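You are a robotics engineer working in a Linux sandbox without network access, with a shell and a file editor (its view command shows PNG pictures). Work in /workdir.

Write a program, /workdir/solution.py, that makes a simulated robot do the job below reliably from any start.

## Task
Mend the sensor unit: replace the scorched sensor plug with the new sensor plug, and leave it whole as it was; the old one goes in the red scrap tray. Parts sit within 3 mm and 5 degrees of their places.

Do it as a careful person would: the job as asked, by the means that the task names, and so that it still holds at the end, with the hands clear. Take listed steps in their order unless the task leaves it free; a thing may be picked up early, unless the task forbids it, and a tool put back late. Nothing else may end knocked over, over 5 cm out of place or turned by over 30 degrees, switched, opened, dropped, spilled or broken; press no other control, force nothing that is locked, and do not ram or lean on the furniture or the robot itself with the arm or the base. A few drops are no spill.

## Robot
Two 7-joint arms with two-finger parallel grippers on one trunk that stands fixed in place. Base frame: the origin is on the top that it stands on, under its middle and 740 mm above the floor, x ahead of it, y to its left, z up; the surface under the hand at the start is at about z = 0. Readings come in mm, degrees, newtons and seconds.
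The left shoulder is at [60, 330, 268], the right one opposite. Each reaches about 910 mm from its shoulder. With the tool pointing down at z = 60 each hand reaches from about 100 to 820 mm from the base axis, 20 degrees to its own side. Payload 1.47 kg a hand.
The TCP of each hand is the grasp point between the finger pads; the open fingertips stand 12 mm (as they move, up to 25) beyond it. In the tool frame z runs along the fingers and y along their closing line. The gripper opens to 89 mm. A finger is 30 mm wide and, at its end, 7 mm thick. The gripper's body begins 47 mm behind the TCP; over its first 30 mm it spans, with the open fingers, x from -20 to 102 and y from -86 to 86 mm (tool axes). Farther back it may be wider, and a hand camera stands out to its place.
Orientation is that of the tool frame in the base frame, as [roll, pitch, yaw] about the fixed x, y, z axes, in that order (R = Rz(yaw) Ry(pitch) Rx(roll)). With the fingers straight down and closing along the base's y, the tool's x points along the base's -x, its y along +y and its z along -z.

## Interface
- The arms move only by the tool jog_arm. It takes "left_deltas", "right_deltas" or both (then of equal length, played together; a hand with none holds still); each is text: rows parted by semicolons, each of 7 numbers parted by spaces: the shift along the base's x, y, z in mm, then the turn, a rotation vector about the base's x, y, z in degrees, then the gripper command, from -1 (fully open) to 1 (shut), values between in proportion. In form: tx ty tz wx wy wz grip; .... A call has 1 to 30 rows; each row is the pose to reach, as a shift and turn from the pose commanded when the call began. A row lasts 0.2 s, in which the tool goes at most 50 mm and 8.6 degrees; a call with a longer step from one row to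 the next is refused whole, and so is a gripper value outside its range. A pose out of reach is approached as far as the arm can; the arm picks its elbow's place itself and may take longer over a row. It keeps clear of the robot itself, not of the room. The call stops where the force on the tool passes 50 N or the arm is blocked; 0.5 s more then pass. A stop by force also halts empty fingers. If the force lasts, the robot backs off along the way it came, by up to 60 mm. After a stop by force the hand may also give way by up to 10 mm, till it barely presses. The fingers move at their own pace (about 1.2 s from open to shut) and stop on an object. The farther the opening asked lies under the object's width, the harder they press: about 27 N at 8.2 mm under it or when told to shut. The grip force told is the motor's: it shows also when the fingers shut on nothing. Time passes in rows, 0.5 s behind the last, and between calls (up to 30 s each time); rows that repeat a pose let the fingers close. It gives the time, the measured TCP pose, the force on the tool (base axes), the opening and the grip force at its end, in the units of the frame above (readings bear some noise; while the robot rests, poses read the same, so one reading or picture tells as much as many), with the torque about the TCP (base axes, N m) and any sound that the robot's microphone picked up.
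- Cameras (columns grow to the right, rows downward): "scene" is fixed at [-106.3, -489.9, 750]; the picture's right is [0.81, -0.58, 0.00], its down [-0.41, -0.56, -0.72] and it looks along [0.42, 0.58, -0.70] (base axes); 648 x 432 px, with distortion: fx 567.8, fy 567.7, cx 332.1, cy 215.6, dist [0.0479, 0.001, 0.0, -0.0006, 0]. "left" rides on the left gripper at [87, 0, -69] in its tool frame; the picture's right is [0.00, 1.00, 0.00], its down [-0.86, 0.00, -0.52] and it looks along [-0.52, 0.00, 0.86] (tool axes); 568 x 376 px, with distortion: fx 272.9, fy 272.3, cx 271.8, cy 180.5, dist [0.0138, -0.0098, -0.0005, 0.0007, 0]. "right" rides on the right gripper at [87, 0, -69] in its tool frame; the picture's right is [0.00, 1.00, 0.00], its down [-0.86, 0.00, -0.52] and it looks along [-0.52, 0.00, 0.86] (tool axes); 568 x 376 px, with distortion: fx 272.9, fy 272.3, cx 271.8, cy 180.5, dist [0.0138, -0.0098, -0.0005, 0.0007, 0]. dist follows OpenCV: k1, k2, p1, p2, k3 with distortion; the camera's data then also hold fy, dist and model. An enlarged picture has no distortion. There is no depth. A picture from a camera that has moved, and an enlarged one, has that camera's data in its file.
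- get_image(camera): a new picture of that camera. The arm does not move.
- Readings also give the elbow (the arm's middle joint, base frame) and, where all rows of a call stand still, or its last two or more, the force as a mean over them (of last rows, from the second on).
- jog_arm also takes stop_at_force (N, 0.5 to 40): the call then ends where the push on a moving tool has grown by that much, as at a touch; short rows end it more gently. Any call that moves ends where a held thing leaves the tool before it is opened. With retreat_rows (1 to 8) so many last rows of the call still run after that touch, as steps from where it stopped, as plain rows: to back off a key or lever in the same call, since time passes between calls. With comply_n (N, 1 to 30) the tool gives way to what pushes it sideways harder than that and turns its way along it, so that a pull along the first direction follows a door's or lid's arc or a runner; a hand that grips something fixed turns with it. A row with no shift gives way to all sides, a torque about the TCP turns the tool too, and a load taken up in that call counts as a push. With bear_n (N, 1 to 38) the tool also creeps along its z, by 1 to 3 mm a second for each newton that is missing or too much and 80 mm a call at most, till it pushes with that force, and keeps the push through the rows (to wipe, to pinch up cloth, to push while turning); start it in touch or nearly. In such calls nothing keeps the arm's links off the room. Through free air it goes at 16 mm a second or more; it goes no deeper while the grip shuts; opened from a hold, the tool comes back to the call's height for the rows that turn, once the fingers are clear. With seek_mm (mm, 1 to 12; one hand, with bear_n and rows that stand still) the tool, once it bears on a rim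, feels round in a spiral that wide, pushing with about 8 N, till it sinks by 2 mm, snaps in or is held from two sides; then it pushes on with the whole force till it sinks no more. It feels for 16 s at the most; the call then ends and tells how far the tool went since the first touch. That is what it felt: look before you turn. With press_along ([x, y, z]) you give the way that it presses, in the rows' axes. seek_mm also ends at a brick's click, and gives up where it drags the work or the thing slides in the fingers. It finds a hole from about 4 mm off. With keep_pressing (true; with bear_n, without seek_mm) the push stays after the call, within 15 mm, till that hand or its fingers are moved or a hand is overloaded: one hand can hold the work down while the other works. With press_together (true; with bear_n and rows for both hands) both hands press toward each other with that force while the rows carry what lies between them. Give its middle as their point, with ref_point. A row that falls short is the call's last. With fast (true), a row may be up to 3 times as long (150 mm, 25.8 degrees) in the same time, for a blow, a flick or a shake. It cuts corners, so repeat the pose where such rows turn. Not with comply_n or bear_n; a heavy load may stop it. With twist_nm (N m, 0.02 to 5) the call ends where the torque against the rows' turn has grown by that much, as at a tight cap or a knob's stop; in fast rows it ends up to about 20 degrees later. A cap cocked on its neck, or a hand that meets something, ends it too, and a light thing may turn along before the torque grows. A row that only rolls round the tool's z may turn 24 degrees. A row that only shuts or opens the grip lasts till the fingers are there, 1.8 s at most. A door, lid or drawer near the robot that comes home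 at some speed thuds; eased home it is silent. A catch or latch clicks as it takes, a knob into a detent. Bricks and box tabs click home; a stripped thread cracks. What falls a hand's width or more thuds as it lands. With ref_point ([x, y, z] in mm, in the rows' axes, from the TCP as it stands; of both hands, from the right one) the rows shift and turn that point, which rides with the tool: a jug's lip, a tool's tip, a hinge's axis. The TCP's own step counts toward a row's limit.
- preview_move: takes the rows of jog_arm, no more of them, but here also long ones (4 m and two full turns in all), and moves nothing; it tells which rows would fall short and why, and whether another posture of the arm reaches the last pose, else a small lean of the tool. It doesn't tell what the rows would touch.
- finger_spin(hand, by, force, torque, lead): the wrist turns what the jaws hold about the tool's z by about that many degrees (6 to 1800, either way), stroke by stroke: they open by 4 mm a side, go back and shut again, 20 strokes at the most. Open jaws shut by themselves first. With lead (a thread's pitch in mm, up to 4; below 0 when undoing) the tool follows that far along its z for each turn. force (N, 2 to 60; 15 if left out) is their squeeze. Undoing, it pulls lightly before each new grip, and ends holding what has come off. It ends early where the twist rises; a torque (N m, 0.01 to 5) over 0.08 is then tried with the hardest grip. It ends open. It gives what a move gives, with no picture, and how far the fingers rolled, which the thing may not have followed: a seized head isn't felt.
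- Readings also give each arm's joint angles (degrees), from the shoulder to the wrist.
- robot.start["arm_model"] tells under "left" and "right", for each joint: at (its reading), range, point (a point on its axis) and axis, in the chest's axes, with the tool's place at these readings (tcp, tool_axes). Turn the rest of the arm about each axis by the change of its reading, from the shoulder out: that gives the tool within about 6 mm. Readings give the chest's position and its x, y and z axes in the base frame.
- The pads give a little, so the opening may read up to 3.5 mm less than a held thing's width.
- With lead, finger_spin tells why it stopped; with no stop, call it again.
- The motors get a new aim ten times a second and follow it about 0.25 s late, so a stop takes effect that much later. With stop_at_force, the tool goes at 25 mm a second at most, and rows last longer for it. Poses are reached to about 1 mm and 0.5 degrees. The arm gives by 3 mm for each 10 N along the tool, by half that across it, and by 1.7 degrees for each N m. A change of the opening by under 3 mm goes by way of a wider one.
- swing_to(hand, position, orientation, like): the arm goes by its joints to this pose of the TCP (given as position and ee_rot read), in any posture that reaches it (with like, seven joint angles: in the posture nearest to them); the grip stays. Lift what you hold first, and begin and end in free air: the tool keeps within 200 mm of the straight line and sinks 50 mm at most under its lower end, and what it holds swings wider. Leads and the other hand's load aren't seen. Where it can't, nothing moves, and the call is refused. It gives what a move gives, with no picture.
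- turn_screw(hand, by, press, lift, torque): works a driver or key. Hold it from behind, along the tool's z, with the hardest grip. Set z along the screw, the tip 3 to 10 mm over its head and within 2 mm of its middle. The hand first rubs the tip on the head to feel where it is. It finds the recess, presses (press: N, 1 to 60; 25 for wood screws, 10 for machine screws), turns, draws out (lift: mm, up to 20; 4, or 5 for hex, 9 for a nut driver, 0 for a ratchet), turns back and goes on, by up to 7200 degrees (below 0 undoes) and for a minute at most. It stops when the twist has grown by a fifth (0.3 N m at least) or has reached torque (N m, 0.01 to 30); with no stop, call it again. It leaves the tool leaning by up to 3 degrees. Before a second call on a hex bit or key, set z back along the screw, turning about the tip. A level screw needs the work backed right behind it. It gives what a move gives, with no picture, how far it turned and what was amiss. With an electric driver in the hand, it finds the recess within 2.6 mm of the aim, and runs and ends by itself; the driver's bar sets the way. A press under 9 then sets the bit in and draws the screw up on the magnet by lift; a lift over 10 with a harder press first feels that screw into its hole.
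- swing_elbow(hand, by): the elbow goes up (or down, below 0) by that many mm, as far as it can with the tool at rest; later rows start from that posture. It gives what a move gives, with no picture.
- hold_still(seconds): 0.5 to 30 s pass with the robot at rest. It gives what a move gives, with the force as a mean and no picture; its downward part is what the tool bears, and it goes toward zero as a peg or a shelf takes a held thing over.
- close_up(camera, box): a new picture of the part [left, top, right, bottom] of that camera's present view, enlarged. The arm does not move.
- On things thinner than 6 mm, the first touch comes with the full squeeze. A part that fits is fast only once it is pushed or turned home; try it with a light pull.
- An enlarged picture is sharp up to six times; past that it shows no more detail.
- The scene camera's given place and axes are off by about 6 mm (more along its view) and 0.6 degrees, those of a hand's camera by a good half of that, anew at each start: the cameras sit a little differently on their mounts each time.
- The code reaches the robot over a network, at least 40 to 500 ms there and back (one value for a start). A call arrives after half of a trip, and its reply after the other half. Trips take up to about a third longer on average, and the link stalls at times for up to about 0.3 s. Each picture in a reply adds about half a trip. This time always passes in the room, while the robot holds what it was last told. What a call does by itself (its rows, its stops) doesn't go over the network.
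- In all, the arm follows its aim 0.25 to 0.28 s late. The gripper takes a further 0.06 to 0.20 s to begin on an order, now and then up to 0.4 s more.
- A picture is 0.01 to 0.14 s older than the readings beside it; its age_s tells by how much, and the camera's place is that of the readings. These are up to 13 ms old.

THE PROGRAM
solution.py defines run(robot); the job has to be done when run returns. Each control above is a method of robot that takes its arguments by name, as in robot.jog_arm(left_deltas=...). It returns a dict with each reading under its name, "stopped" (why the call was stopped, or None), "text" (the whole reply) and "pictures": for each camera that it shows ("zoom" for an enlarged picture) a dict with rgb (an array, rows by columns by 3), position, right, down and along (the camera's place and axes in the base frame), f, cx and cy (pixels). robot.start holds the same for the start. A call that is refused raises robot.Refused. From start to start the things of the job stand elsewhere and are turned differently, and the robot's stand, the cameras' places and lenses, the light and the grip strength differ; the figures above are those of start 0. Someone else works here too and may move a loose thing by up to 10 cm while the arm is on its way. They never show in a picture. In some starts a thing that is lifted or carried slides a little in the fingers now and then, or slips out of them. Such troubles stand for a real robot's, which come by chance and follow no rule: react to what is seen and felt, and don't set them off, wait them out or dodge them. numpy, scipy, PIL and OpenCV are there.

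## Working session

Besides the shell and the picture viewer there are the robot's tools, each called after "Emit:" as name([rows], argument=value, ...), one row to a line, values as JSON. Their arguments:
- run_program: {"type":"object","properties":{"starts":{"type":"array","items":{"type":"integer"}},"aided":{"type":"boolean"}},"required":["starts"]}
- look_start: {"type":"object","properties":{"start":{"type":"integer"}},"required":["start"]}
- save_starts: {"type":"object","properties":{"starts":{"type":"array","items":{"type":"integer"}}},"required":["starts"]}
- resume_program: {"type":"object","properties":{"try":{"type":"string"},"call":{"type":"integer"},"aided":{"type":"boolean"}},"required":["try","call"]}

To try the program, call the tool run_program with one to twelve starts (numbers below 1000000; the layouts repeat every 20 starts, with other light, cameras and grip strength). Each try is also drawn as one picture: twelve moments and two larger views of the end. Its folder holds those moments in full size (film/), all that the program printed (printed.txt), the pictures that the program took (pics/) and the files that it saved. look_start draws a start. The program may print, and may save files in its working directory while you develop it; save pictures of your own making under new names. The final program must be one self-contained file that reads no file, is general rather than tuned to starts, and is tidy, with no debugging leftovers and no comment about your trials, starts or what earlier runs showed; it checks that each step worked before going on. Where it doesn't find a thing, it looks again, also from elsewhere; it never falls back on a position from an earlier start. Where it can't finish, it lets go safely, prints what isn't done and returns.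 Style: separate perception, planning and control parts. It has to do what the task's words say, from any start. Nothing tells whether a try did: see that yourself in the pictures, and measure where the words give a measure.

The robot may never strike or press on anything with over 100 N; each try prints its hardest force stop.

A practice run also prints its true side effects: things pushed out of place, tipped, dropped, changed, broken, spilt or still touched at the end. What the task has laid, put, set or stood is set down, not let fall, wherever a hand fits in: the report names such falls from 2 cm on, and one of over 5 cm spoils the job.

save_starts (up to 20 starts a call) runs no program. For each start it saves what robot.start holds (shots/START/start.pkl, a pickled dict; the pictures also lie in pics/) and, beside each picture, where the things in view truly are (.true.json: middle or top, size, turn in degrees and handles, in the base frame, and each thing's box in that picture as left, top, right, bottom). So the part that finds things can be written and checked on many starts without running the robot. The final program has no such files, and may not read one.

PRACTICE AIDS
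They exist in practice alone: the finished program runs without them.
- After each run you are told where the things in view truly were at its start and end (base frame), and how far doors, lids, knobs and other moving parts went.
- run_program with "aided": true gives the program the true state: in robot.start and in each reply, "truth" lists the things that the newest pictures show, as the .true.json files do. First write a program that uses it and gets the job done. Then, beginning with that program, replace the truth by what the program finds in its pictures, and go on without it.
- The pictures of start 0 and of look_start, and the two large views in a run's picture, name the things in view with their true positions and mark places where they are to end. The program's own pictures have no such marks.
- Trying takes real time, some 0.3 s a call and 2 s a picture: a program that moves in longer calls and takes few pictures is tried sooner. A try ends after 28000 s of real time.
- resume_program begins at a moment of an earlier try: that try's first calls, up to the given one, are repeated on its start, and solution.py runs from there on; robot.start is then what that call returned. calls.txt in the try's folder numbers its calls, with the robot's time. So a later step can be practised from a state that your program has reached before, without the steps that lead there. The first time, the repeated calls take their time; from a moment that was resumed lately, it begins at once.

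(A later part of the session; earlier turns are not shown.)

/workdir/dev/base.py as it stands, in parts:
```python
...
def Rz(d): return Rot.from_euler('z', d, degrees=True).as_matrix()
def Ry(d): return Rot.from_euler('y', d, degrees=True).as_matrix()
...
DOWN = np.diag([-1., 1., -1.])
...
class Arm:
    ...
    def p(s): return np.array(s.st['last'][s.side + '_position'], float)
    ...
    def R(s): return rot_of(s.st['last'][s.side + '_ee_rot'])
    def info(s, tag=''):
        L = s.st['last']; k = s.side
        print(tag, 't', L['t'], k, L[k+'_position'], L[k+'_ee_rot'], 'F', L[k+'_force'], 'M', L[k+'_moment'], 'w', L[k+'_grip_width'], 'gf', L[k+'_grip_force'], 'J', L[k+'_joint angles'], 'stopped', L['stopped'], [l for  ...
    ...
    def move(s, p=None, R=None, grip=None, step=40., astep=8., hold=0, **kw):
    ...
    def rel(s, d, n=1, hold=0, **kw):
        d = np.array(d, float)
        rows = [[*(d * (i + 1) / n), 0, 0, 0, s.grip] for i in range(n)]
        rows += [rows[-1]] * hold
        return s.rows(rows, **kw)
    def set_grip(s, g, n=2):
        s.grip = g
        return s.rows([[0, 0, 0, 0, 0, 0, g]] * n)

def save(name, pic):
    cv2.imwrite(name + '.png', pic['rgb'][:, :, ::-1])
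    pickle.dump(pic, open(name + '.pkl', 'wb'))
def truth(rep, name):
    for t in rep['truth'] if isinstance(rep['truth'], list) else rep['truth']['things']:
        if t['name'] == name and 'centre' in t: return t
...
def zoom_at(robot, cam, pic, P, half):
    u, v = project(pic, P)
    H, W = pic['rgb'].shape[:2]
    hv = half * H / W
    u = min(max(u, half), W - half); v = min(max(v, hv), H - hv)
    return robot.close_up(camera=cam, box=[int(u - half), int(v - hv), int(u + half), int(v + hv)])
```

View /workdir/runs/003_start0/l_leaf.png

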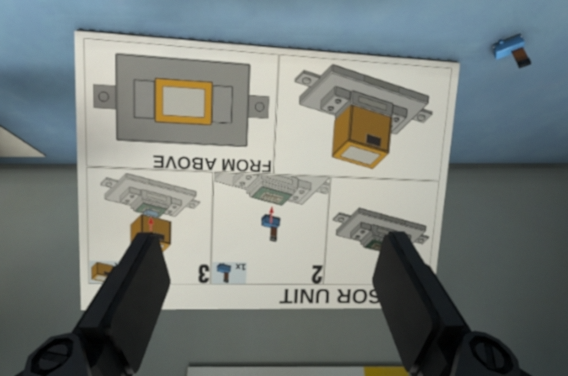

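View /workdir/runs/003_start0/l_cov.png

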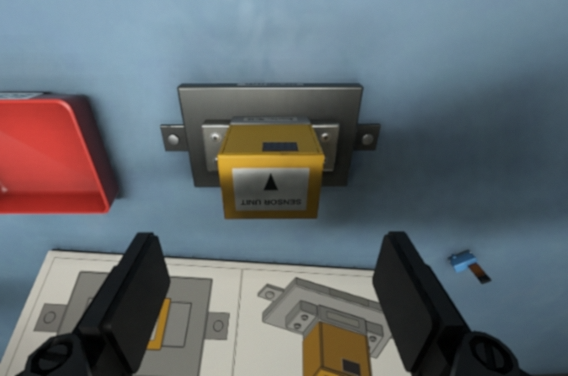

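View /workdir/runs/003_start0/l_cov_z.png

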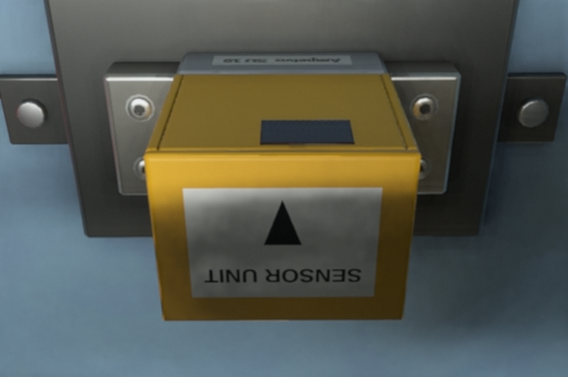

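View /workdir/runs/003_start0/l_plug_z.png

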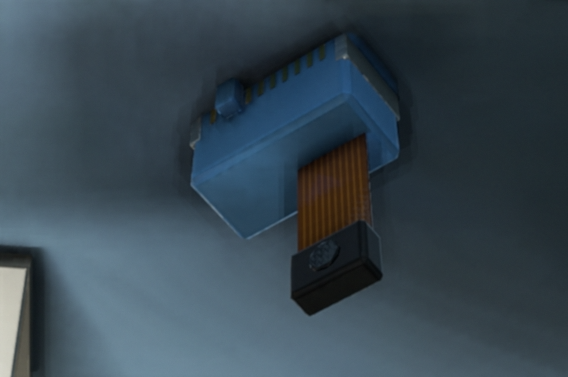

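View /workdir/runs/003_start0/sc_cov.png

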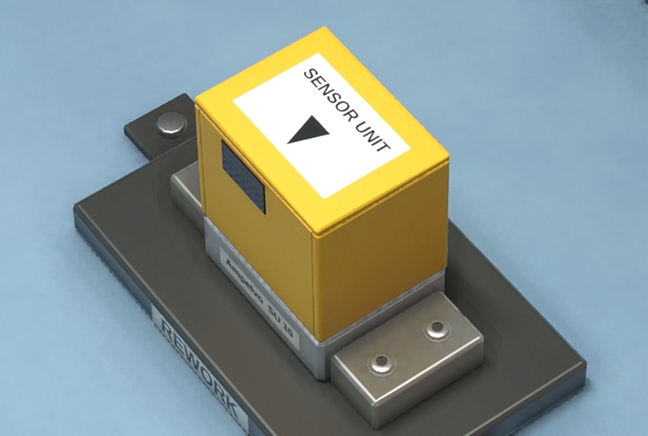

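View /workdir/runs/003_start0/sc_plug.png

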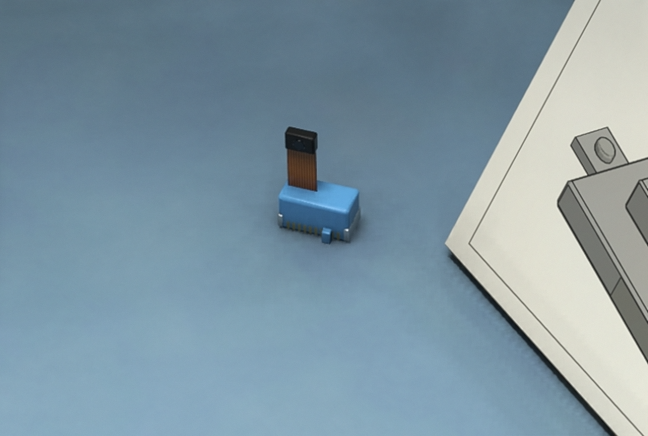

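```bash
cd /workdir; python3 -c "
from PIL import Image
W=Image.new('RGB',(568*2,390*2))
for j,i in enumerate([3,2,1,0]):
    im=Image.open(f'runs/003_start0/l_leaf{i}.png').rotate(180)
    W.paste(im,((j%2)*568,(j//2)*390))
W.save('tmp/a.png')"
cat > dev/e2.py <<'EOF'
def run(robot):
    st = {'last': robot.start}
    L = Arm(robot, 'left', st); R = Arm(robot, 'right', st)
    cov = np.array(truth(robot.start, 'unit cover')['centre']); plug = np.array(truth(robot.start, 'new sensor plug')['centre'])
    sc = robot.start['pictures']['scene']
    R.move([330, -330, 300]); R.info()
    L.move([cov[0]+20, 150, 330]); L.info()
    sc = robot.get_image(camera='scene')['pictures']['scene']; save('sc', sc)
    lf = truth(robot.start, 'sensor unit leaflet')
    for i, (dy, z, dx) in enumerate([(140, 180, 40), (0, 180, 40), (-140, 180, 40)]):
        P = np.array(lf['centre']) + Rz(lf['yaw'] + 90) @ np.array([dx-20, dy, z - 133])
        save('leaf%d' % i, zoom_at(robot, 'scene', sc, P, 75)['pictures']['zoom'])
    L.move([cov[0], cov[1], 150], DOWN); L.info()
    L.move([cov[0], cov[1], 100], DOWN); L.info()
    L.move([cov[0], cov[1], 68], DOWN); L.info()
    L.move([cov[0], cov[1], 68], DOWN); L.info()
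    pic = robot.get_image(camera='left')['pictures']['left']; save('l_grasp', pic)
    L.set_grip(1); L.info('grip')
    pic = robot.get_image(camera='left')['pictures']['left']; save('l_grasp2', pic)
    for i in range(8):
        L.rel([0, 0, 2], hold=2); L.info('up'); print(truth(st['last'], 'unit cover'))
    for i in range(4):
        L.rel([0, 0, 15], n=2, hold=2); L.info('up'); print(truth(st['last'], 'unit cover'))
    save('sc_lift', zoom_at(robot, 'scene', sc, cov + [0,0,20], 70)['pictures']['zoom'])
    L.move([cov[0], cov[1] + 200, 200], DOWN); L.info()
    save('sc_open', zoom_at(robot, 'scene', sc, cov - [0,0,20], 54)['pictures']['zoom'])
    R.move([cov[0], cov[1]-100, 200], DOWN); R.info()
    R.move([cov[0], cov[1], 100], DOWN); R.info()
    r = robot.get_image(camera='right'); pic = r['pictures']['right']; save('r_open', pic); print(r['truth'])
    save('r_open_z', zoom_at(robot, 'right', pic, cov - [0,0,20], 70)['pictures']['zoom'])
    R.move([cov[0]+35, cov[1], 110], Ry(31) @ DOWN); R.info()
    R.move([cov[0]+60, cov[1], 110], Ry(31) @ DOWN); R.info()
    r = robot.get_image(camera='right'); pic = r['pictures']['right']; save('r_top', pic)
    save('r_top_z', zoom_at(robot, 'right', pic, cov - [0,0,20], 70)['pictures']['zoom'])
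    R.move([cov[0]+20, cov[1], 130], DOWN); R.info()
EOF
cat dev/base.py dev/e2.py > solution.py
```

```text
(no output)
```

View /workdir/tmp/a.png

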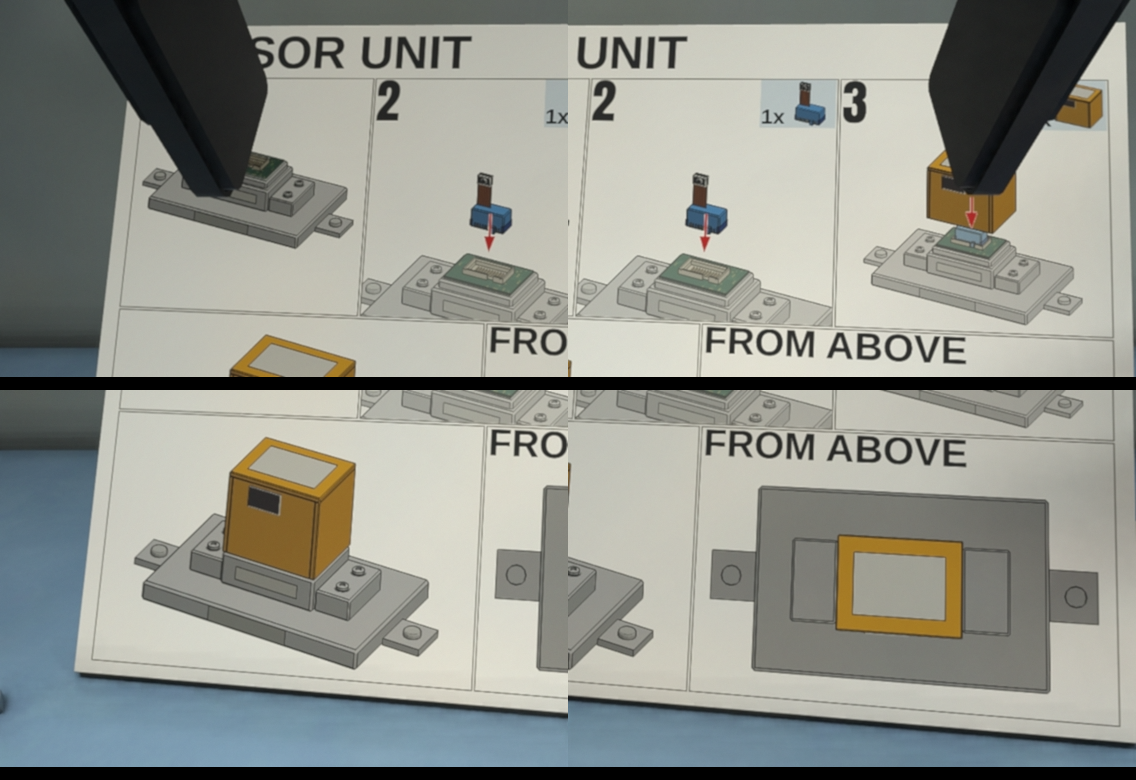

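Emit:
run_program(starts=[8], aided=true)

```text
start 8: the program ran to its end; ended at 39 s after 37 calls; force stops 0; side effects: unit cover is still touched; picture: runs/004_start8/film.png
truly, at the start (base frame, mm): new sensor plug middle [190.0, 126.0, 19.0], turned -136.0 degrees; unit cover middle [255.0, 10.0, 58.0], turned -90.0 degrees; red scrap tray top [265.0, -190.0, 3.0], turned -90.0 degrees; sensor unit leaflet middle [544.0, -103.0, 133.0], turned -98.0 degrees; red scrap tray middle [265.0, -190.0, 15.0], turned -90.0 degrees; sensor board middle [317.0, -373.0, 17.0], turned -91.0 degrees; sensor board middle [317.0, -447.0, 17.0], turned -87.0 degrees; board rest middle [275.0, -410.0, 6.0], turned -90.0 degrees
truly, at the end (base frame, mm): new sensor plug middle [190.0, 126.0, 19.0], turned -136.0 degrees; unit cover middle [255.0, 211.0, 189.0], turned -90.0 degrees; scorched sensor plug middle [254.0, 10.0, 59.0], turned -90.0 degrees; red scrap tray top [265.0, -190.0, 3.0], turned -90.0 degrees; red scrap tray middle [265.0, -190.0, 15.0], turned -90.0 degrees; sensor unit leaflet middle [544.0, -103.0, 133.0], turned -98.0 degrees; sensor board middle [317.0, -373.0, 17.0], turned -91.0 degrees; board rest middle [275.0, -410.0, 6.0], turned -90.0 degrees
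F [-0.7, -0.7, -0.1] M [-0.02, 0.01, -0.04] w 59.9 gf 27.3 J [38.2, -51.5, -6.3, 161.5, -5.1, 69.8, -144.2] stopped None ["left joints allow a turn about the tool's z of: [100.0, -320.0]"]
 t 32.1 right [251.9, -90.7, 199.7] [-179.6, 0.1, -180.0] F [0.3, -0.9, 0.3] M [-0.05, -0.01, -0.01] w 88.8 gf 0.0 J [80.0, -34.3, -26.0, 149.6, -16.3, 63.2, -114.3] stopped None ["right joints allow a turn about the tool's z of: [350.0, -110.0]"]
 t 33.6 right [254.3, 10.3, 100.1] [179.9, -0.1, -180.0] F [-0.1, -0.3, 0.0] M [-0.01, 0.0, 0.01] w 88.8 gf 0.1 J [89.1, -3.0, -28.9, 143.4, -2.0, 39.3, -118.2] stopped None ["right joints allow a turn about the tool's z of: [290.0, -60.0]"]
[{'name': 'new sensor plug', 'centre': [190.0, 126.0, 19.0], 'size': [24.0, 14.0, 38.0], 'yaw': -136.0, 'tilt': 0, 'foot_top_z': [0.0, 38.0]}, {'name': 'unit cover', 'centre': [255.0, 212.0, 189.0], 'size': [60.0, 46.0, 52.0], 'yaw': -90.0, 'tilt': 0, 'foot_top_z': [163.0, 216.0]}, {'name': 'scorched sensor plug', 'centre': [254.0, 10.0, 59.0], 'size': [24.0, 14.0, 38.0], 'yaw': -90.0, 'tilt': 0, 'foot_top_z': [40.0, 78.0]}, {'name': 'red scrap tray', 'top': [265.0, -190.0, 3.0], 'size': [106.0, 86.0], 'yaw': -90.0}, {'name': 'red scrap tray', 'centre': [265.0, -190.0, 15.0], 'size': [120.0, 100.0, 30.0], 'yaw': -90.0, 'tilt': 0, 'foot_top_z': [0.0, 30.0]}, {'name': 'sensor unit leaflet', 'centre': [544.0, -103.0, 133.0], 'size': [420.0, 193.0, 265.0], 'yaw': -98.0, 'tilt': 0, 'foot_top_z': [0.0, 265.0]}, {'name': 'sensor board', 'centre': [317.0, -373.0, 17.0], 'size': [44.0, 54.0, 11.0], 'yaw': -91.0, 'tilt': 0, 'foot_top_z': [12.0, 23.0]}, {'name': 'board rest', 'centre': [275.0, -410.0, 6.0], 'size': [140.0, 160.0, 12.0], 'yaw': -90.0, 'tilt': 0, 'foot_top_z': [0.0, 12.0]}]
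 t 35.8 right [289.4, 9.5, 109.9] [179.8, -31.0, -179.9] F [0.3, -0.7, -0.2] M [0.02, -0.02, 0.01] w 88.8 gf 0.0 J [78.4, 18.0, -36.2, 118.8, 31.8, 74.6, -155.0] stopped None ["right joints allow a turn about the tool's z of: [350.0, -20.0]"]
 t 36.6 right [314.6, 8.7, 108.8] [179.9, -31.1, -179.9] F [0.3, -0.2, 0.4] M [0.01, 0.01, -0.02] w 88.8 gf 0.0 J [75.1, 21.7, -35.8, 114.3, 32.1, 77.1, -157.1] stopped None ["right joints allow a turn about the tool's z of: [350.0, -20.0]"]
 t 38.6 right [276.7, 10.8, 130.7] [179.8, 0.3, 180.0] F [0.2, -0.5, -0.2] M [-0.01, 0.0, 0.02] w 88.8 gf 0.0 J [90.6, -5.4, -32.8, 139.4, -4.3, 44.9, -119.1] stopped None ["right joints allow a turn about the tool's z of: [290.0, -100.0]"]
```

```bash
cd /workdir; grep -v "^\[{" runs/004_start8/printed.txt | cut -c1-190 | sed 's/J \[.*//' ; python3 -c "
from PIL import Image
d='runs/004_start8/'
W=Image.new('RGB',(648*2,436*2))
for j,n in enumerate(['sc_lift','sc_open','r_open_z','r_top_z']):
    W.paste(Image.open(d+n+'.png'),((j%2)*648,(j//2)*436))
W.save('tmp/a.png')
W=Image.new('RGB',(648*2,436*2))
for j,n in enumerate(['l_grasp','l_grasp2','r_open','r_top']):
    W.paste(Image.open(d+n+'.png'),((j%2)*648,(j//2)*436))
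W.save('tmp/b.png')
"
```

```text
 t 1.6 right [332.4, -329.9, 301.1] [179.9, 0.2, 180.0] F [0.2, 0.0, -0.3] M [0.01, 0.04, 0.01] w 88.8 gf 0.1 
 t 3.4 left [276.7, 151.8, 328.9] [180.0, 0.1, 180.0] F [0.6, 0.5, 0.9] M [0.0, 0.02, 0.01] w 88.9 gf 0.1 
 t 6.4 left [249.5, 7.8, 150.8] [179.8, -0.1, -180.0] F [0.1, -0.1, 0.0] M [0.05, 0.04, 0.0] w 88.9 gf 0.1 
 t 7.5 left [256.9, 10.7, 100.7] [179.9, -0.1, -179.9] F [0.0, 0.5, -0.3] M [0.0, -0.03, -0.01] w 88.9 gf 0.1 
 t 8.3 left [255.2, 8.0, 67.2] [-179.9, 0.1, -179.9] F [0.0, 0.5, 0.2] M [-0.01, 0.03, 0.01] w 88.9 gf 0.1 
 t 9.2 left [255.9, 10.9, 68.3] [-179.8, 0.1, -179.9] F [-0.3, 0.6, -1.0] M [-0.04, -0.01, -0.01] w 88.9 gf 0.1 
grip t 11.3 left [256.0, 10.7, 68.7] [-179.6, 0.2, 179.8] F [0.4, -1.1, -0.9] M [-0.04, -0.01, -0.04] w 59.9 gf 27.4 
up t 12.9 left [256.2, 10.3, 68.7] [-179.7, 0.2, 179.8] F [2.0, -4.0, -3.8] M [0.02, 0.03, -0.01] w 59.9 gf 26.9 
{'name': 'unit cover', 'centre': [255.0, 10.0, 58.0], 'size': [60.0, 46.0, 52.0], 'yaw': -90.0, 'tilt': 0, 'foot_top_z': [32.0, 84.0]}
up t 14.2 left [256.3, 10.8, 72.7] [-179.5, 0.2, 179.8] F [-0.1, -4.0, -0.8] M [-0.04, 0.0, 0.01] w 59.9 gf 27.3 
{'name': 'unit cover', 'centre': [255.0, 11.0, 62.0], 'size': [60.0, 46.0, 52.0], 'yaw': -90.0, 'tilt': 0, 'foot_top_z': [36.0, 88.0]}
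up t 15.4 left [255.6, 11.5, 75.5] [-179.7, 0.2, 179.8] F [-0.8, 0.1, -0.2] M [0.0, 0.02, 0.02] w 59.9 gf 27.4 
{'name': 'unit cover', 'centre': [254.0, 11.0, 65.0], 'size': [60.0, 46.0, 52.0], 'yaw': -90.0, 'tilt': 0, 'foot_top_z': [39.0, 91.0]}
up t 16.7 left [255.6, 11.4, 76.6] [-179.7, 0.2, 179.8] F [0.2, 0.2, -0.8] M [0.0, 0.0, 0.03] w 59.9 gf 27.3 
{'name': 'unit cover', 'centre': [254.0, 11.0, 66.0], 'size': [60.0, 46.0, 52.0], 'yaw': -90.0, 'tilt': 0, 'foot_top_z': [40.0, 92.0]}
up t 18.0 left [256.2, 12.5, 78.9] [-179.7, 0.2, 179.8] F [-0.6, -0.1, -0.6] M [0.0, 0.0, 0.01] w 59.9 gf 26.9 
{'name': 'unit cover', 'centre': [255.0, 12.0, 68.0], 'size': [60.0, 46.0, 52.0], 'yaw': -90.0, 'tilt': 0, 'foot_top_z': [42.0, 94.0]}
up t 19.2 left [256.5, 12.3, 80.9] [-179.7, 0.2, 179.8] F [0.3, -0.3, -0.6] M [0.0, 0.02, 0.04] w 59.9 gf 27.2 
{'name': 'unit cover', 'centre': [255.0, 12.0, 70.0], 'size': [60.0, 46.0, 52.0], 'yaw': -90.0, 'tilt': 0, 'foot_top_z': [44.0, 96.0]}
up t 20.5 left [256.5, 12.3, 82.8] [-179.7, 0.2, 179.8] F [0.8, 0.0, 0.1] M [-0.02, -0.01, -0.03] w 59.9 gf 27.0 
{'name': 'unit cover', 'centre': [255.0, 12.0, 72.0], 'size': [60.0, 46.0, 52.0], 'yaw': -90.0, 'tilt': 0, 'foot_top_z': [46.0, 98.0]}
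up t 21.8 left [257.1, 11.3, 85.8] [-179.7, 0.2, 179.8] F [-1.4, -0.2, -0.1] M [-0.01, 0.0, 0.0] w 59.9 gf 27.3 
{'name': 'unit cover', 'centre': [256.0, 11.0, 75.0], 'size': [60.0, 46.0, 52.0], 'yaw': -90.0, 'tilt': 0, 'foot_top_z': [49.0, 101.0]}
up t 23.2 left [258.5, 11.3, 100.4] [-179.7, 0.2, 179.8] F [-0.4, -0.6, -0.3] M [0.0, 0.0, 0.0] w 59.9 gf 27.2 
{'name': 'unit cover', 'centre': [257.0, 11.0, 90.0], 'size': [60.0, 46.0, 52.0], 'yaw': -90.0, 'tilt': 0, 'foot_top_z': [64.0, 116.0]}
up t 24.7 left [256.1, 10.4, 113.6] [-179.9, 0.0, 179.8] F [0.2, 0.2, -0.3] M [0.01, 0.02, 0.01] w 59.9 gf 27.7 
{'name': 'unit cover', 'centre': [255.0, 11.0, 103.0], 'size': [60.0, 46.0, 52.0], 'yaw': -90.0, 'tilt': 0, 'foot_top_z': [77.0, 129.0]}
up t 26.2 left [255.9, 10.8, 128.7] [-179.9, 0.0, 179.8] F [0.0, 0.0, -0.8] M [-0.03, -0.02, -0.03] w 59.9 gf 27.4 
{'name': 'unit cover', 'centre': [254.0, 11.0, 118.0], 'size': [60.0, 46.0, 52.0], 'yaw': -90.0, 'tilt': 0, 'foot_top_z': [92.0, 144.0]}
up t 27.6 left [255.7, 10.9, 144.6] [-179.9, 0.0, 179.8] F [-0.4, 0.8, -1.2] M [-0.01, 0.01, -0.01] w 59.9 gf 27.0 
{'name': 'unit cover', 'centre': [254.0, 11.0, 134.0], 'size': [60.0, 46.0, 52.0], 'yaw': -90.0, 'tilt': 0, 'foot_top_z': [108.0, 160.0]}
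 t 29.8 left [255.7, 211.8, 199.0] [-179.9, 0.0, 179.7] F [-0.7, -0.7, -0.1] M [-0.02, 0.01, -0.04] w 59.9 gf 27.3 
 t 32.1 right [251.9, -90.7, 199.7] [-179.6, 0.1, -180.0] F [0.3, -0.9, 0.3] M [-0.05, -0.01, -0.01] w 88.8 gf 0.0 
 t 33.6 right [254.3, 10.3, 100.1] [179.9, -0.1, -180.0] F [-0.1, -0.3, 0.0] M [-0.01, 0.0, 0.01] w 88.8 gf 0.1 
 t 35.8 right [289.4, 9.5, 109.9] [179.8, -31.0, -179.9] F [0.3, -0.7, -0.2] M [0.02, -0.02, 0.01] w 88.8 gf 0.0 
 t 36.6 right [314.6, 8.7, 108.8] [179.9, -31.1, -179.9] F [0.3, -0.2, 0.4] M [0.01, 0.01, -0.02] w 88.8 gf 0.0 
 t 38.6 right [276.7, 10.8, 130.7] [179.8, 0.3, 180.0] F [0.2, -0.5, -0.2] M [-0.01, 0.0, 0.02] w 88.8 gf 0.0 
```

View /workdir/tmp/a.png

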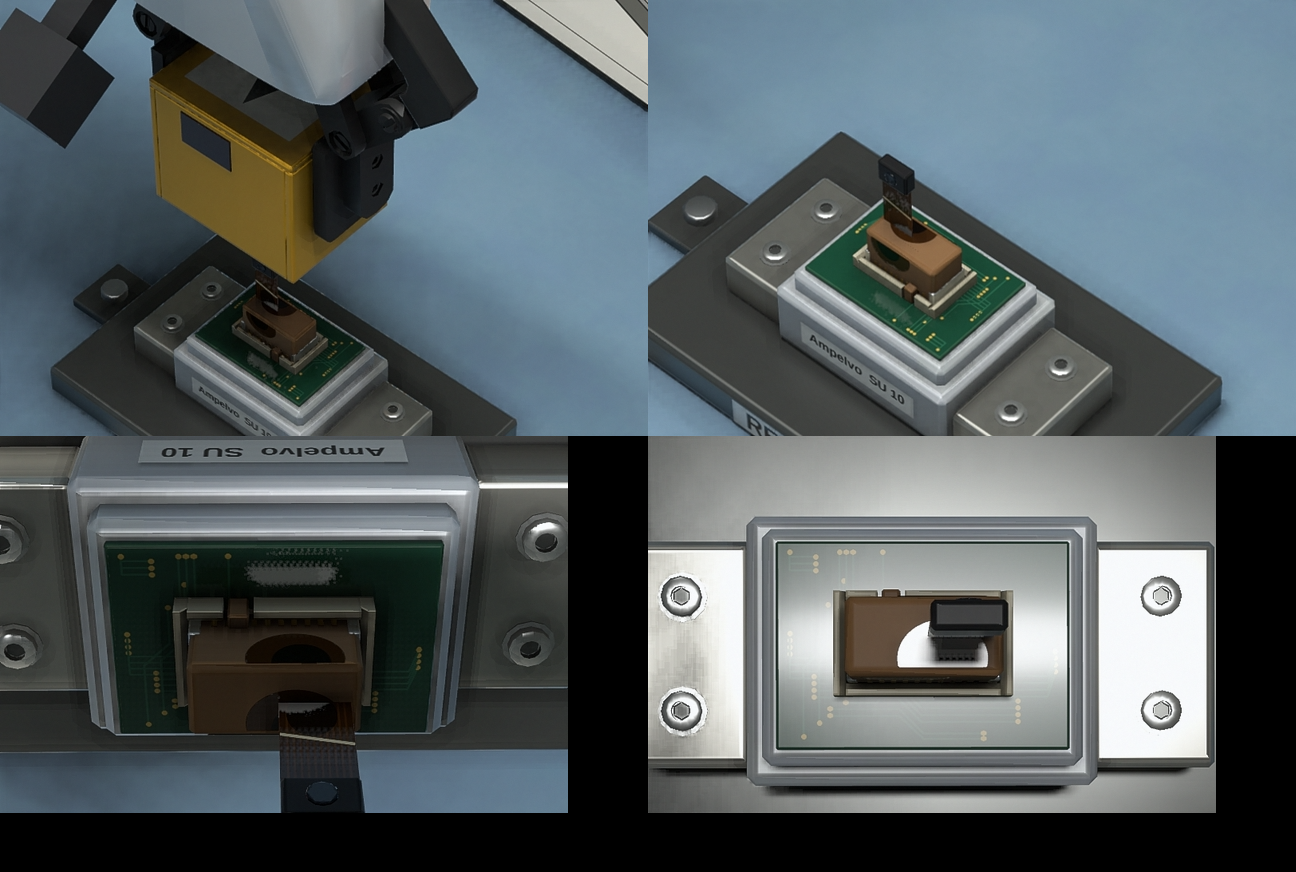

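View /workdir/tmp/b.png

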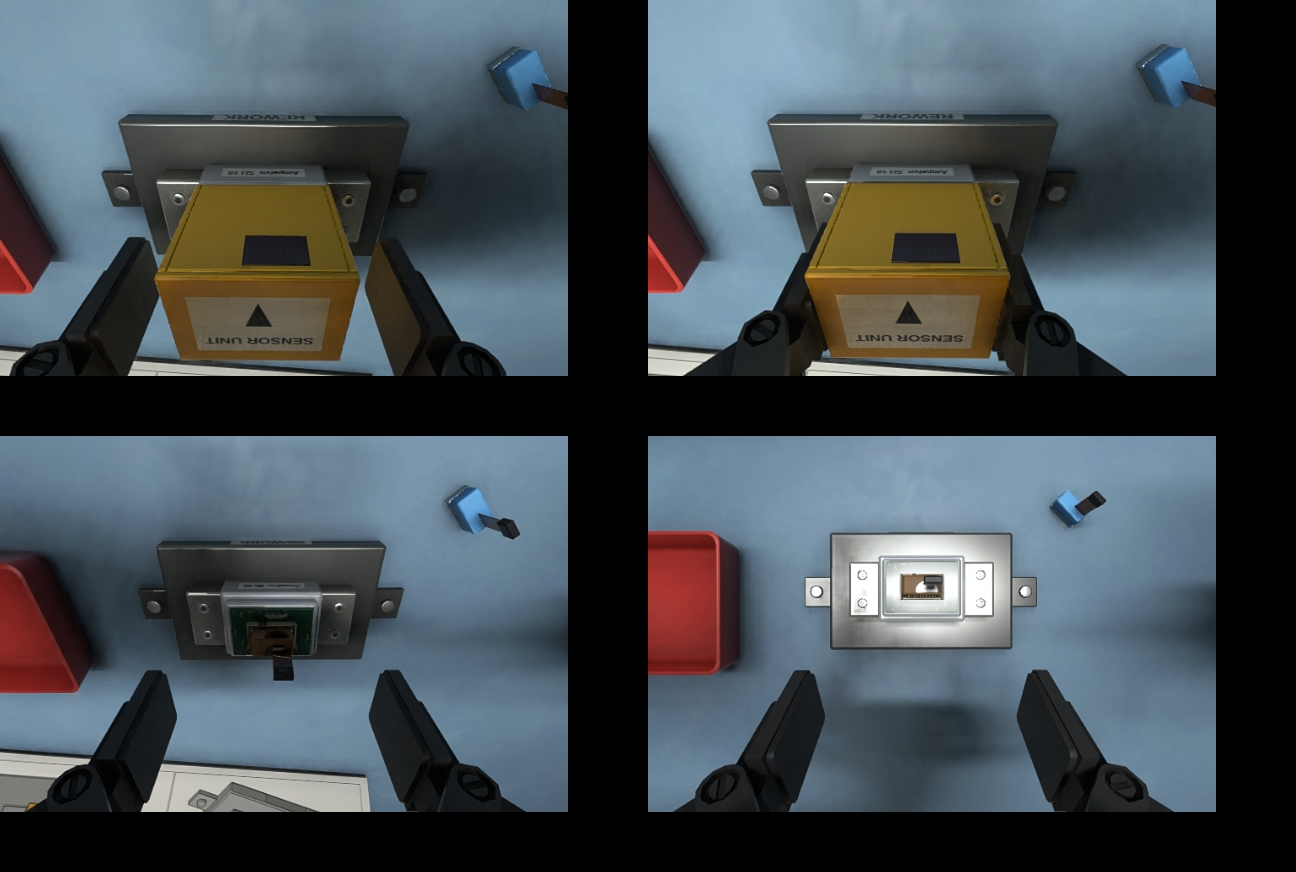

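```bash
cd /workdir; cat > dev/e3.py <<'EOF'
def run(robot):
    st = {'last': robot.start}
    L = Arm(robot, 'left', st); R = Arm(robot, 'right', st)
    cmd = L.p.copy()
    def go(d, n=1, hold=0, tag='', **kw):
        nonlocal cmd
        before = L.p
        cmd = cmd + d
        L.rel(d, n=n, hold=hold, **kw)
        print(tag, d, 'err vs cumulative', np.round(L.p - cmd, 1), 'step err', np.round(L.p - before - d, 1), st['last']['left_ee_rot'], st['last']['t'])
    go(np.array([-130., 50, -100]), 5)
    for i in range(4): go(np.zeros(3), tag='zero')
    for i in range(2):
        st['last'] = robot.hold_still(seconds=2); print('hold', np.round(L.p - cmd, 1))
    for i in range(8): go(np.array([0.2, 0, 0]), tag='tiny')
    for i in range(8): go(np.array([0, 0, -1.]), tag='1mm')
    for i in range(8): go(np.array([0, 0, -5.]), tag='5mm')
    for i in range(8): go(np.array([0, 0, 20. * (-1) ** i]), n=2, tag='20mm')
    for i in range(6): go(np.array([0, 0, 20. * (-1) ** i]), n=10, hold=3, tag='20mm slow')
    for i in range(6): go(np.array([0, 0, 10. * (-1) ** i]), n=4, tag='10mm saf', stop_at_force=10)
    # path wobble
    for g in (-1, -0.5, 0, 0.4, 0.7, 1):
        L.move([330, 230, 45], DOWN, grip=g, hold=4)
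        L.rel([0, 0, -40], n=20, stop_at_force=4); L.info('touch g=%s' % g)
        L.rel([0, 0, 0], n=3); L.info('  after')
    L.move([330, 230, 100], DOWN)
EOF
cat dev/base.py dev/e3.py > solution.py
```

```text
(no output)
```

Emit:
run_program(starts=[8], aided=true)

```text
start 8: the program ran to its end; ended at 108 s after 70 calls; force stops 0; side effects: none; picture: runs/005_start8/film.png
truly, at the start (base frame, mm): new sensor plug middle [190.0, 126.0, 19.0], turned -136.0 degrees; unit cover middle [255.0, 10.0, 58.0], turned -90.0 degrees; red scrap tray top [265.0, -190.0, 3.0], turned -90.0 degrees; sensor unit leaflet middle [544.0, -103.0, 133.0], turned -98.0 degrees; red scrap tray middle [265.0, -190.0, 15.0], turned -90.0 degrees; sensor board middle [317.0, -373.0, 17.0], turned -91.0 degrees; sensor board middle [317.0, -447.0, 17.0], turned -87.0 degrees; board rest middle [275.0, -410.0, 6.0], turned -90.0 degrees
truly, at the end (base frame, mm): new sensor plug middle [190.0, 126.0, 19.0], turned -136.0 degrees; unit cover middle [255.0, 10.0, 58.0], turned -90.0 degrees; red scrap tray top [265.0, -190.0, 3.0], turned -90.0 degrees; sensor unit leaflet middle [544.0, -103.0, 133.0], turned -98.0 degrees; red scrap tray middle [265.0, -190.0, 15.0], turned -90.0 degrees; sensor board middle [317.0, -373.0, 17.0], turned -91.0 degrees; sensor board middle [317.0, -447.0, 17.0], turned -87.0 degrees; board rest middle [275.0, -410.0, 6.0], turned -90.0 degrees
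bout the tool's z of: [20.0, -340.0]"]
touch g=0.4 t 93.3 left [330.7, 230.1, 25.2] [180.0, 0.2, -180.0] F [-0.6, 0.4, 0.6] M [-0.01, -0.03, 0.0] w 26.8 gf 0.0 J [40.2, -7.0, -21.8, 165.9, -7.5, 20.6, -154.5] stopped stopped in row 12 (left hand): the force on the tool changed by as much as was asked; the commanded pose now lies on the row's line, as far along as the tool got ["left joints allow a turn about the tool's z of: [20.0, -340.0]", "stopped in row 12 (left hand): the force on the tool changed by as much as was asked; the commanded pose now lies on the row's line, as far along as the tool got"]
  after t 94.7 left [330.8, 230.0, 25.2] [-179.9, 0.2, -180.0] F [-0.5, 0.8, -0.8] M [0.0, -0.02, -0.03] w 26.8 gf 0.1 J [40.2, -7.0, -21.9, 165.9, -7.5, 20.5, -154.5] stopped None ["left joints allow a turn about the tool's z of: [20.0, -340.0]"]
touch g=0.7 t 99.4 left [329.7, 229.1, 25.3] [179.7, -0.1, -179.9] F [-0.2, -0.9, -0.8] M [-0.01, -0.03, 0.02] w 13.1 gf 0.1 J [40.2, -6.9, -21.5, 165.6, -7.7, 21.2, -153.9] stopped stopped in row 12 (left hand): the force on the tool changed by as much as was asked; the commanded pose now lies on the row's line, as far along as the tool got ["left joints allow a turn about the tool's z of: [20.0, -340.0]", "stopped in row 12 (left hand): the force on the tool changed by as much as was asked; the commanded pose now lies on the row's line, as far along as the tool got"]
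  after t 100.7 left [329.8, 229.0, 25.4] [179.7, -0.1, -179.9] F [0.5, 0.4, 0.1] M [0.03, 0.0, 0.02] w 13.1 gf 0.0 J [40.2, -6.9, -21.5, 165.6, -7.7, 21.2, -153.9] stopped None ["left joints allow a turn about the tool's z of: [20.0, -340.0]"]
touch g=1 t 105.5 left [330.2, 231.7, 24.6] [-179.6, -0.2, -179.9] F [-0.1, 0.6, 0.7] M [-0.01, -0.02, 0.02] w 0.0 gf 22.6 J [40.4, -6.9, -22.4, 165.9, -6.3, 20.7, -155.9] stopped stopped in row 12 (left hand): the force on the tool changed by as much as was asked; the commanded pose now lies on the row's line, as far along as the tool got ["left joints allow a turn about the tool's z of: [20.0, -340.0]", "stopped in row 12 (left hand): the force on the tool changed by as much as was asked; the commanded pose now lies on the row's line, as far along as the tool got"]
  after t 106.8 left [330.3, 231.7, 24.6] [-179.6, -0.2, -179.9] F [-0.2, 0.3, 1.0] M [0.03, 0.0, 0.0] w 0.0 gf 22.3 J [40.4, -6.9, -22.5, 165.9, -6.3, 20.7, -155.9] stopped None ["left joints allow a turn about the tool's z of: [20.0, -340.0]"]
```

```bash
cd /workdir; sed 's/J \[[^]]*\]//; s/"left joints allow[^"]*"//' runs/005_start8/printed.txt | cut -c1-330
```

```text
 [-130.   50. -100.] err vs cumulative [ 1.8  2.  -0.9] step err [ 1.8  2.  -0.9] [180.0, 0.1, 180.0] 1.6
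zero [0. 0. 0.] err vs cumulative [ 2.3  1.9 -0.4] step err [ 0.5 -0.1  0.5] [180.0, 0.0, 180.0] 2.5
zero [0. 0. 0.] err vs cumulative [ 2.3  1.9 -0.4] step err [0. 0. 0.] [180.0, 0.0, 180.0] 3.4
zero [0. 0. 0.] err vs cumulative [ 2.3  1.9 -0.4] step err [0. 0. 0.] [180.0, 0.0, 180.0] 4.3
zero [0. 0. 0.] err vs cumulative [ 2.3  1.9 -0.4] step err [0. 0. 0.] [180.0, 0.0, 180.0] 5.1
hold [ 2.3  1.9 -0.4]
hold [ 2.3  1.9 -0.4]
tiny [0.2 0.  0. ] err vs cumulative [1.3 1.1 0.5] step err [-1.  -0.8  0.9] [180.0, 0.0, -179.9] 11.3
tiny [0.2 0.  0. ] err vs cumulative [1.1 1.  0.6] step err [-0.2 -0.1  0.1] [180.0, 0.0, 180.0] 12.2
tiny [0.2 0.  0. ] err vs cumulative [ 0.1  0.3 -0.9] step err [-1.  -0.7 -1.5] [180.0, 0.0, 180.0] 13.1
tiny [0.2 0.  0. ] err vs cumulative [0.  0.6 0.5] step err [-0.1  0.3  1.4] [180.0, 0.0, 180.0] 14.0
tiny [0.2 0.  0. ] err vs cumulative [-0.3  0.6  0.4] step err [-0.3  0.  -0.1] [180.0, 0.0, 180.0] 14.8
tiny [0.2 0.  0. ] err vs cumulative [-0.4  0.6  0.4] step err [-0.1  0.   0. ] [180.0, 0.0, 180.0] 15.7
tiny [0.2 0.  0. ] err vs cumulative [-0.6  0.6  0.4] step err [-0.2  0.   0. ] [180.0, 0.0, 180.0] 16.6
tiny [0.2 0.  0. ] err vs cumulative [-0.8  0.6  0.4] step err [-0.2  0.   0. ] [180.0, 0.0, 180.0] 17.4
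1mm [ 0.  0. -1.] err vs cumulative [-0.1 -0.3  0.2] step err [ 0.7 -0.9 -0.2] [180.0, 0.0, 180.0] 18.3
1mm [ 0.  0. -1.] err vs cumulative [-0.2 -0.2  1.2] step err [-0.1  0.1  1. ] [180.0, 0.0, 180.0] 19.2
1mm [ 0.  0. -1.] err vs cumulative [ 0.6 -1.2  1.3] step err [ 0.8 -1.   0.1] [180.0, 0.0, 180.0] 20.0
1mm [ 0.  0. -1.] err vs cumulative [-0.6  0.  -0.1] step err [-1.2  1.2 -1.4] [180.0, 0.0, 180.0] 20.9
1mm [ 0.  0. -1.] err vs cumulative [-0.2 -0.3 -0.3] step err [ 0.4 -0.3 -0.2] [180.0, 0.0, 180.0] 21.8
1mm [ 0.  0. -1.] err vs cumulative [-0.1 -0.3 -0.2] step err [0.1 0.  0.1] [180.0, 0.0, 180.0] 22.6
1mm [ 0.  0. -1.] err vs cumulative [-1.6 -0.3 -0.4] step err [-1.5  0.  -0.2] [180.0, 0.0, 180.0] 23.5
1mm [ 0.  0. -1.] err vs cumulative [-0.7  0.4  0.7] step err [0.9 0.7 1.1] [180.0, 0.0, 180.0] 24.4
5mm [ 0.  0. -5.] err vs cumulative [-0.1  0.1  0.3] step err [ 0.6 -0.3 -0.4] [180.0, 0.0, -179.9] 25.2
5mm [ 0.  0. -5.] err vs cumulative [ 0.2 -0.5  0.5] step err [ 0.3 -0.6  0.2] [180.0, 0.0, -179.9] 26.1
5mm [ 0.  0. -5.] err vs cumulative [-0.4 -0.4 -0.1] step err [-0.6  0.1 -0.6] [179.9, -0.1, 180.0] 27.0
5mm [ 0.  0. -5.] err vs cumulative [-0.2 -0.4 -0.1] step err [0.2 0.  0. ] [180.0, 0.0, -179.9] 27.9
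5mm [ 0.  0. -5.] err vs cumulative [ 1.1  0.4 -1.4] step err [ 1.3  0.8 -1.3] [180.0, -0.1, 180.0] 28.7
5mm [ 0.  0. -5.] err vs cumulative [ 0.2  1.4 -0.6] step err [-0.9  1.   0.8] [180.0, 0.0, -179.9] 29.6
5mm [ 0.  0. -5.] err vs cumulative [ 0.1  0.3 -0.4] step err [-0.1 -1.1  0.2] [180.0, 0.0, -179.9] 30.5
5mm [ 0.  0. -5.] err vs cumulative [ 0.8  0.8 -1.8] step err [ 0.7  0.5 -1.4] [180.0, -0.1, 180.0] 31.3
20mm [ 0.  0. 20.] err vs cumulative [-0.2 -0.8 -1.3] step err [-1.  -1.6  0.5] [180.0, 0.1, 180.0] 32.4
20mm [  0.   0. -20.] err vs cumulative [1. 1. 0.] step err [1.2 1.8 1.3] [180.0, -0.1, 180.0] 33.5
20mm [ 0.  0. 20.] err vs cumulative [-0.3  1.1  0. ] step err [-1.3  0.1  0. ] [180.0, 0.1, 180.0] 34.5
20mm [  0.   0. -20.] err vs cumulative [-0.3  0.1  1.4] step err [ 0.  -1.   1.4] [180.0, 0.0, 180.0] 35.6
20mm [ 0.  0. 20.] err vs cumulative [ 0.6  0.9 -0.5] step err [ 0.9  0.8 -1.9] [180.0, 0.1, 180.0] 36.6
20mm [  0.   0. -20.] err vs cumulative [-0.8  0.4 -0.8] step err [-1.4 -0.5 -0.3] [180.0, -0.1, 180.0] 37.7
20mm [ 0.  0. 20.] err vs cumulative [ 0.4  0.6 -0.3] step err [1.2 0.2 0.5] [180.0, 0.1, 180.0] 38.8
20mm [  0.   0. -20.] err vs cumulative [0.1 1.  0.4] step err [-0.3  0.4  0.7] [180.0, -0.1, -179.9] 39.9
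20mm slow [ 0.  0. 20.] err vs cumulative [ 0.3 -0.3 -0.2] step err [ 0.2 -1.3 -0.6] [180.0, 0.0, 180.0] 43.1
20mm slow [  0.   0. -20.] err vs cumulative [ 0.1 -1.2  0.6] step err [-0.2 -0.9  0.8] [180.0, 0.0, 180.0] 46.4
20mm slow [ 0.  0. 20.] err vs cumulative [-0.6  0.6  0.4] step err [-0.7  1.8 -0.2] [180.0, 0.0, 180.0] 49.7
20mm slow [  0.   0. -20.] err vs cumulative [ 0.3 -0.2 -0.7] step err [ 0.9 -0.8 -1.1] [180.0, 0.0, 180.0] 52.9
20mm slow [ 0.  0. 20.] err vs cumulative [-0.4 -0.5 -0.3] step err [-0.7 -0.3  0.4] [180.0, 0.0, 180.0] 56.2
20mm slow [  0.   0. -20.] err vs cumulative [ 0.1 -0.9  0.5] step err [ 0.5 -0.4  0.8] [180.0, 0.0, 180.0] 59.5
10mm saf [ 0.  0. 10.] err vs cumulative [-0.6 -0.7 -0.1] step err [-0.7  0.2 -0.6] [180.0, 0.0, 180.0] 61.0
10mm saf [  0.   0. -10.] err vs cumulative [-0.5 -0.8 -0.8] step err [ 0.1 -0.1 -0.7] [180.0, -0.1, 180.0] 62.4
10mm saf [ 0.  0. 10.] err vs cumulative [-0.3 -0.6 -0.2] step err [0.2 0.2 0.6] [180.0, 0.0, 180.0] 63.9
10mm saf [  0.   0. -10.] err vs cumulative [ 0.2  0.8 -0.8] step err [ 0.5  1.4 -0.6] [180.0, -0.1, 180.0] 65.4
10mm saf [ 0.  0. 10.] err vs cumulative [-0.2 -0.3  0.2] step err [-0.4 -1.1  1. ] [180.0, 0.0, 180.0] 66.8
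10mm saf [  0.   0. -10.] err vs cumulative [-1.5 -0.7  1.2] step err [-1.3 -0.4  1. ] [180.0, 0.0, 180.0] 68.3
touch g=-1 t 74.7 left [332.1, 230.9, 12.4] [180.0, 0.0, -179.9] F [-0.1, -0.2, 1.1] M [0.0, 0.01, 0.02] w 88.9 gf 0.2  stopped stopped in row 18 (left hand): the force on the tool changed by as much as was asked; the commanded pose now lies on the row's line, as far along as the tool got [, "stopped in row 18 (left hand): the f
  after t 76.0 left [331.5, 230.0, 12.3] [180.0, 0.0, 180.0] F [0.3, -0.5, 0.2] M [0.0, -0.01, -0.01] w 88.9 gf 0.4  stopped None []
touch g=-0.5 t 81.2 left [330.4, 230.4, 19.6] [180.0, 0.0, -179.9] F [-0.3, -0.1, 0.7] M [0.0, -0.01, 0.03] w 66.7 gf 0.2  stopped stopped in row 14 (left hand): the force on the tool changed by as much as was asked; the commanded pose now lies on the row's line, as far along as the tool got [, "stopped in row 14 (left hand): th
  after t 82.4 left [330.4, 230.4, 19.5] [180.0, 0.0, 180.0] F [0.9, 0.6, 0.6] M [-0.01, -0.02, 0.04] w 66.7 gf 0.5  stopped None []
touch g=0 t 87.4 left [329.6, 229.7, 23.7] [180.0, 0.0, 180.0] F [0.3, 0.2, 0.6] M [0.02, 0.01, 0.0] w 44.6 gf 0.0  stopped stopped in row 13 (left hand): the force on the tool changed by as much as was asked; the commanded pose now lies on the row's line, as far along as the tool got [, "stopped in row 13 (left hand): the force
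  after t 88.6 left [328.9, 230.4, 23.7] [180.0, 0.0, 180.0] F [-0.9, 0.5, -0.4] M [0.0, 0.02, 0.02] w 44.6 gf 0.1  stopped None []
touch g=0.4 t 93.3 left [330.7, 230.1, 25.2] [180.0, 0.2, -180.0] F [-0.6, 0.4, 0.6] M [-0.01, -0.03, 0.0] w 26.8 gf 0.0  stopped stopped in row 12 (left hand): the force on the tool changed by as much as was asked; the commanded pose now lies on the row's line, as far along as the tool got [, "stopped in row 12 (left hand): the
  after t 94.7 left [330.8, 230.0, 25.2] [-179.9, 0.2, -180.0] F [-0.5, 0.8, -0.8] M [0.0, -0.02, -0.03] w 26.8 gf 0.1  stopped None []
touch g=0.7 t 99.4 left [329.7, 229.1, 25.3] [179.7, -0.1, -179.9] F [-0.2, -0.9, -0.8] M [-0.01, -0.03, 0.02] w 13.1 gf 0.1  stopped stopped in row 12 (left hand): the force on the tool changed by as much as was asked; the commanded pose now lies on the row's line, as far along as the tool got [, "stopped in row 12 (left hand):
  after t 100.7 left [329.8, 229.0, 25.4] [179.7, -0.1, -179.9] F [0.5, 0.4, 0.1] M [0.03, 0.0, 0.02] w 13.1 gf 0.0  stopped None []
touch g=1 t 105.5 left [330.2, 231.7, 24.6] [-179.6, -0.2, -179.9] F [-0.1, 0.6, 0.7] M [-0.01, -0.02, 0.02] w 0.0 gf 22.6  stopped stopped in row 12 (left hand): the force on the tool changed by as much as was asked; the commanded pose now lies on the row's line, as far along as the tool got [, "stopped in row 12 (left hand): t
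  after t 106.8 left [330.3, 231.7, 24.6] [-179.6, -0.2, -179.9] F [-0.2, 0.3, 1.0] M [0.03, 0.0, 0.0] w 0.0 gf 22.3  stopped None []
```

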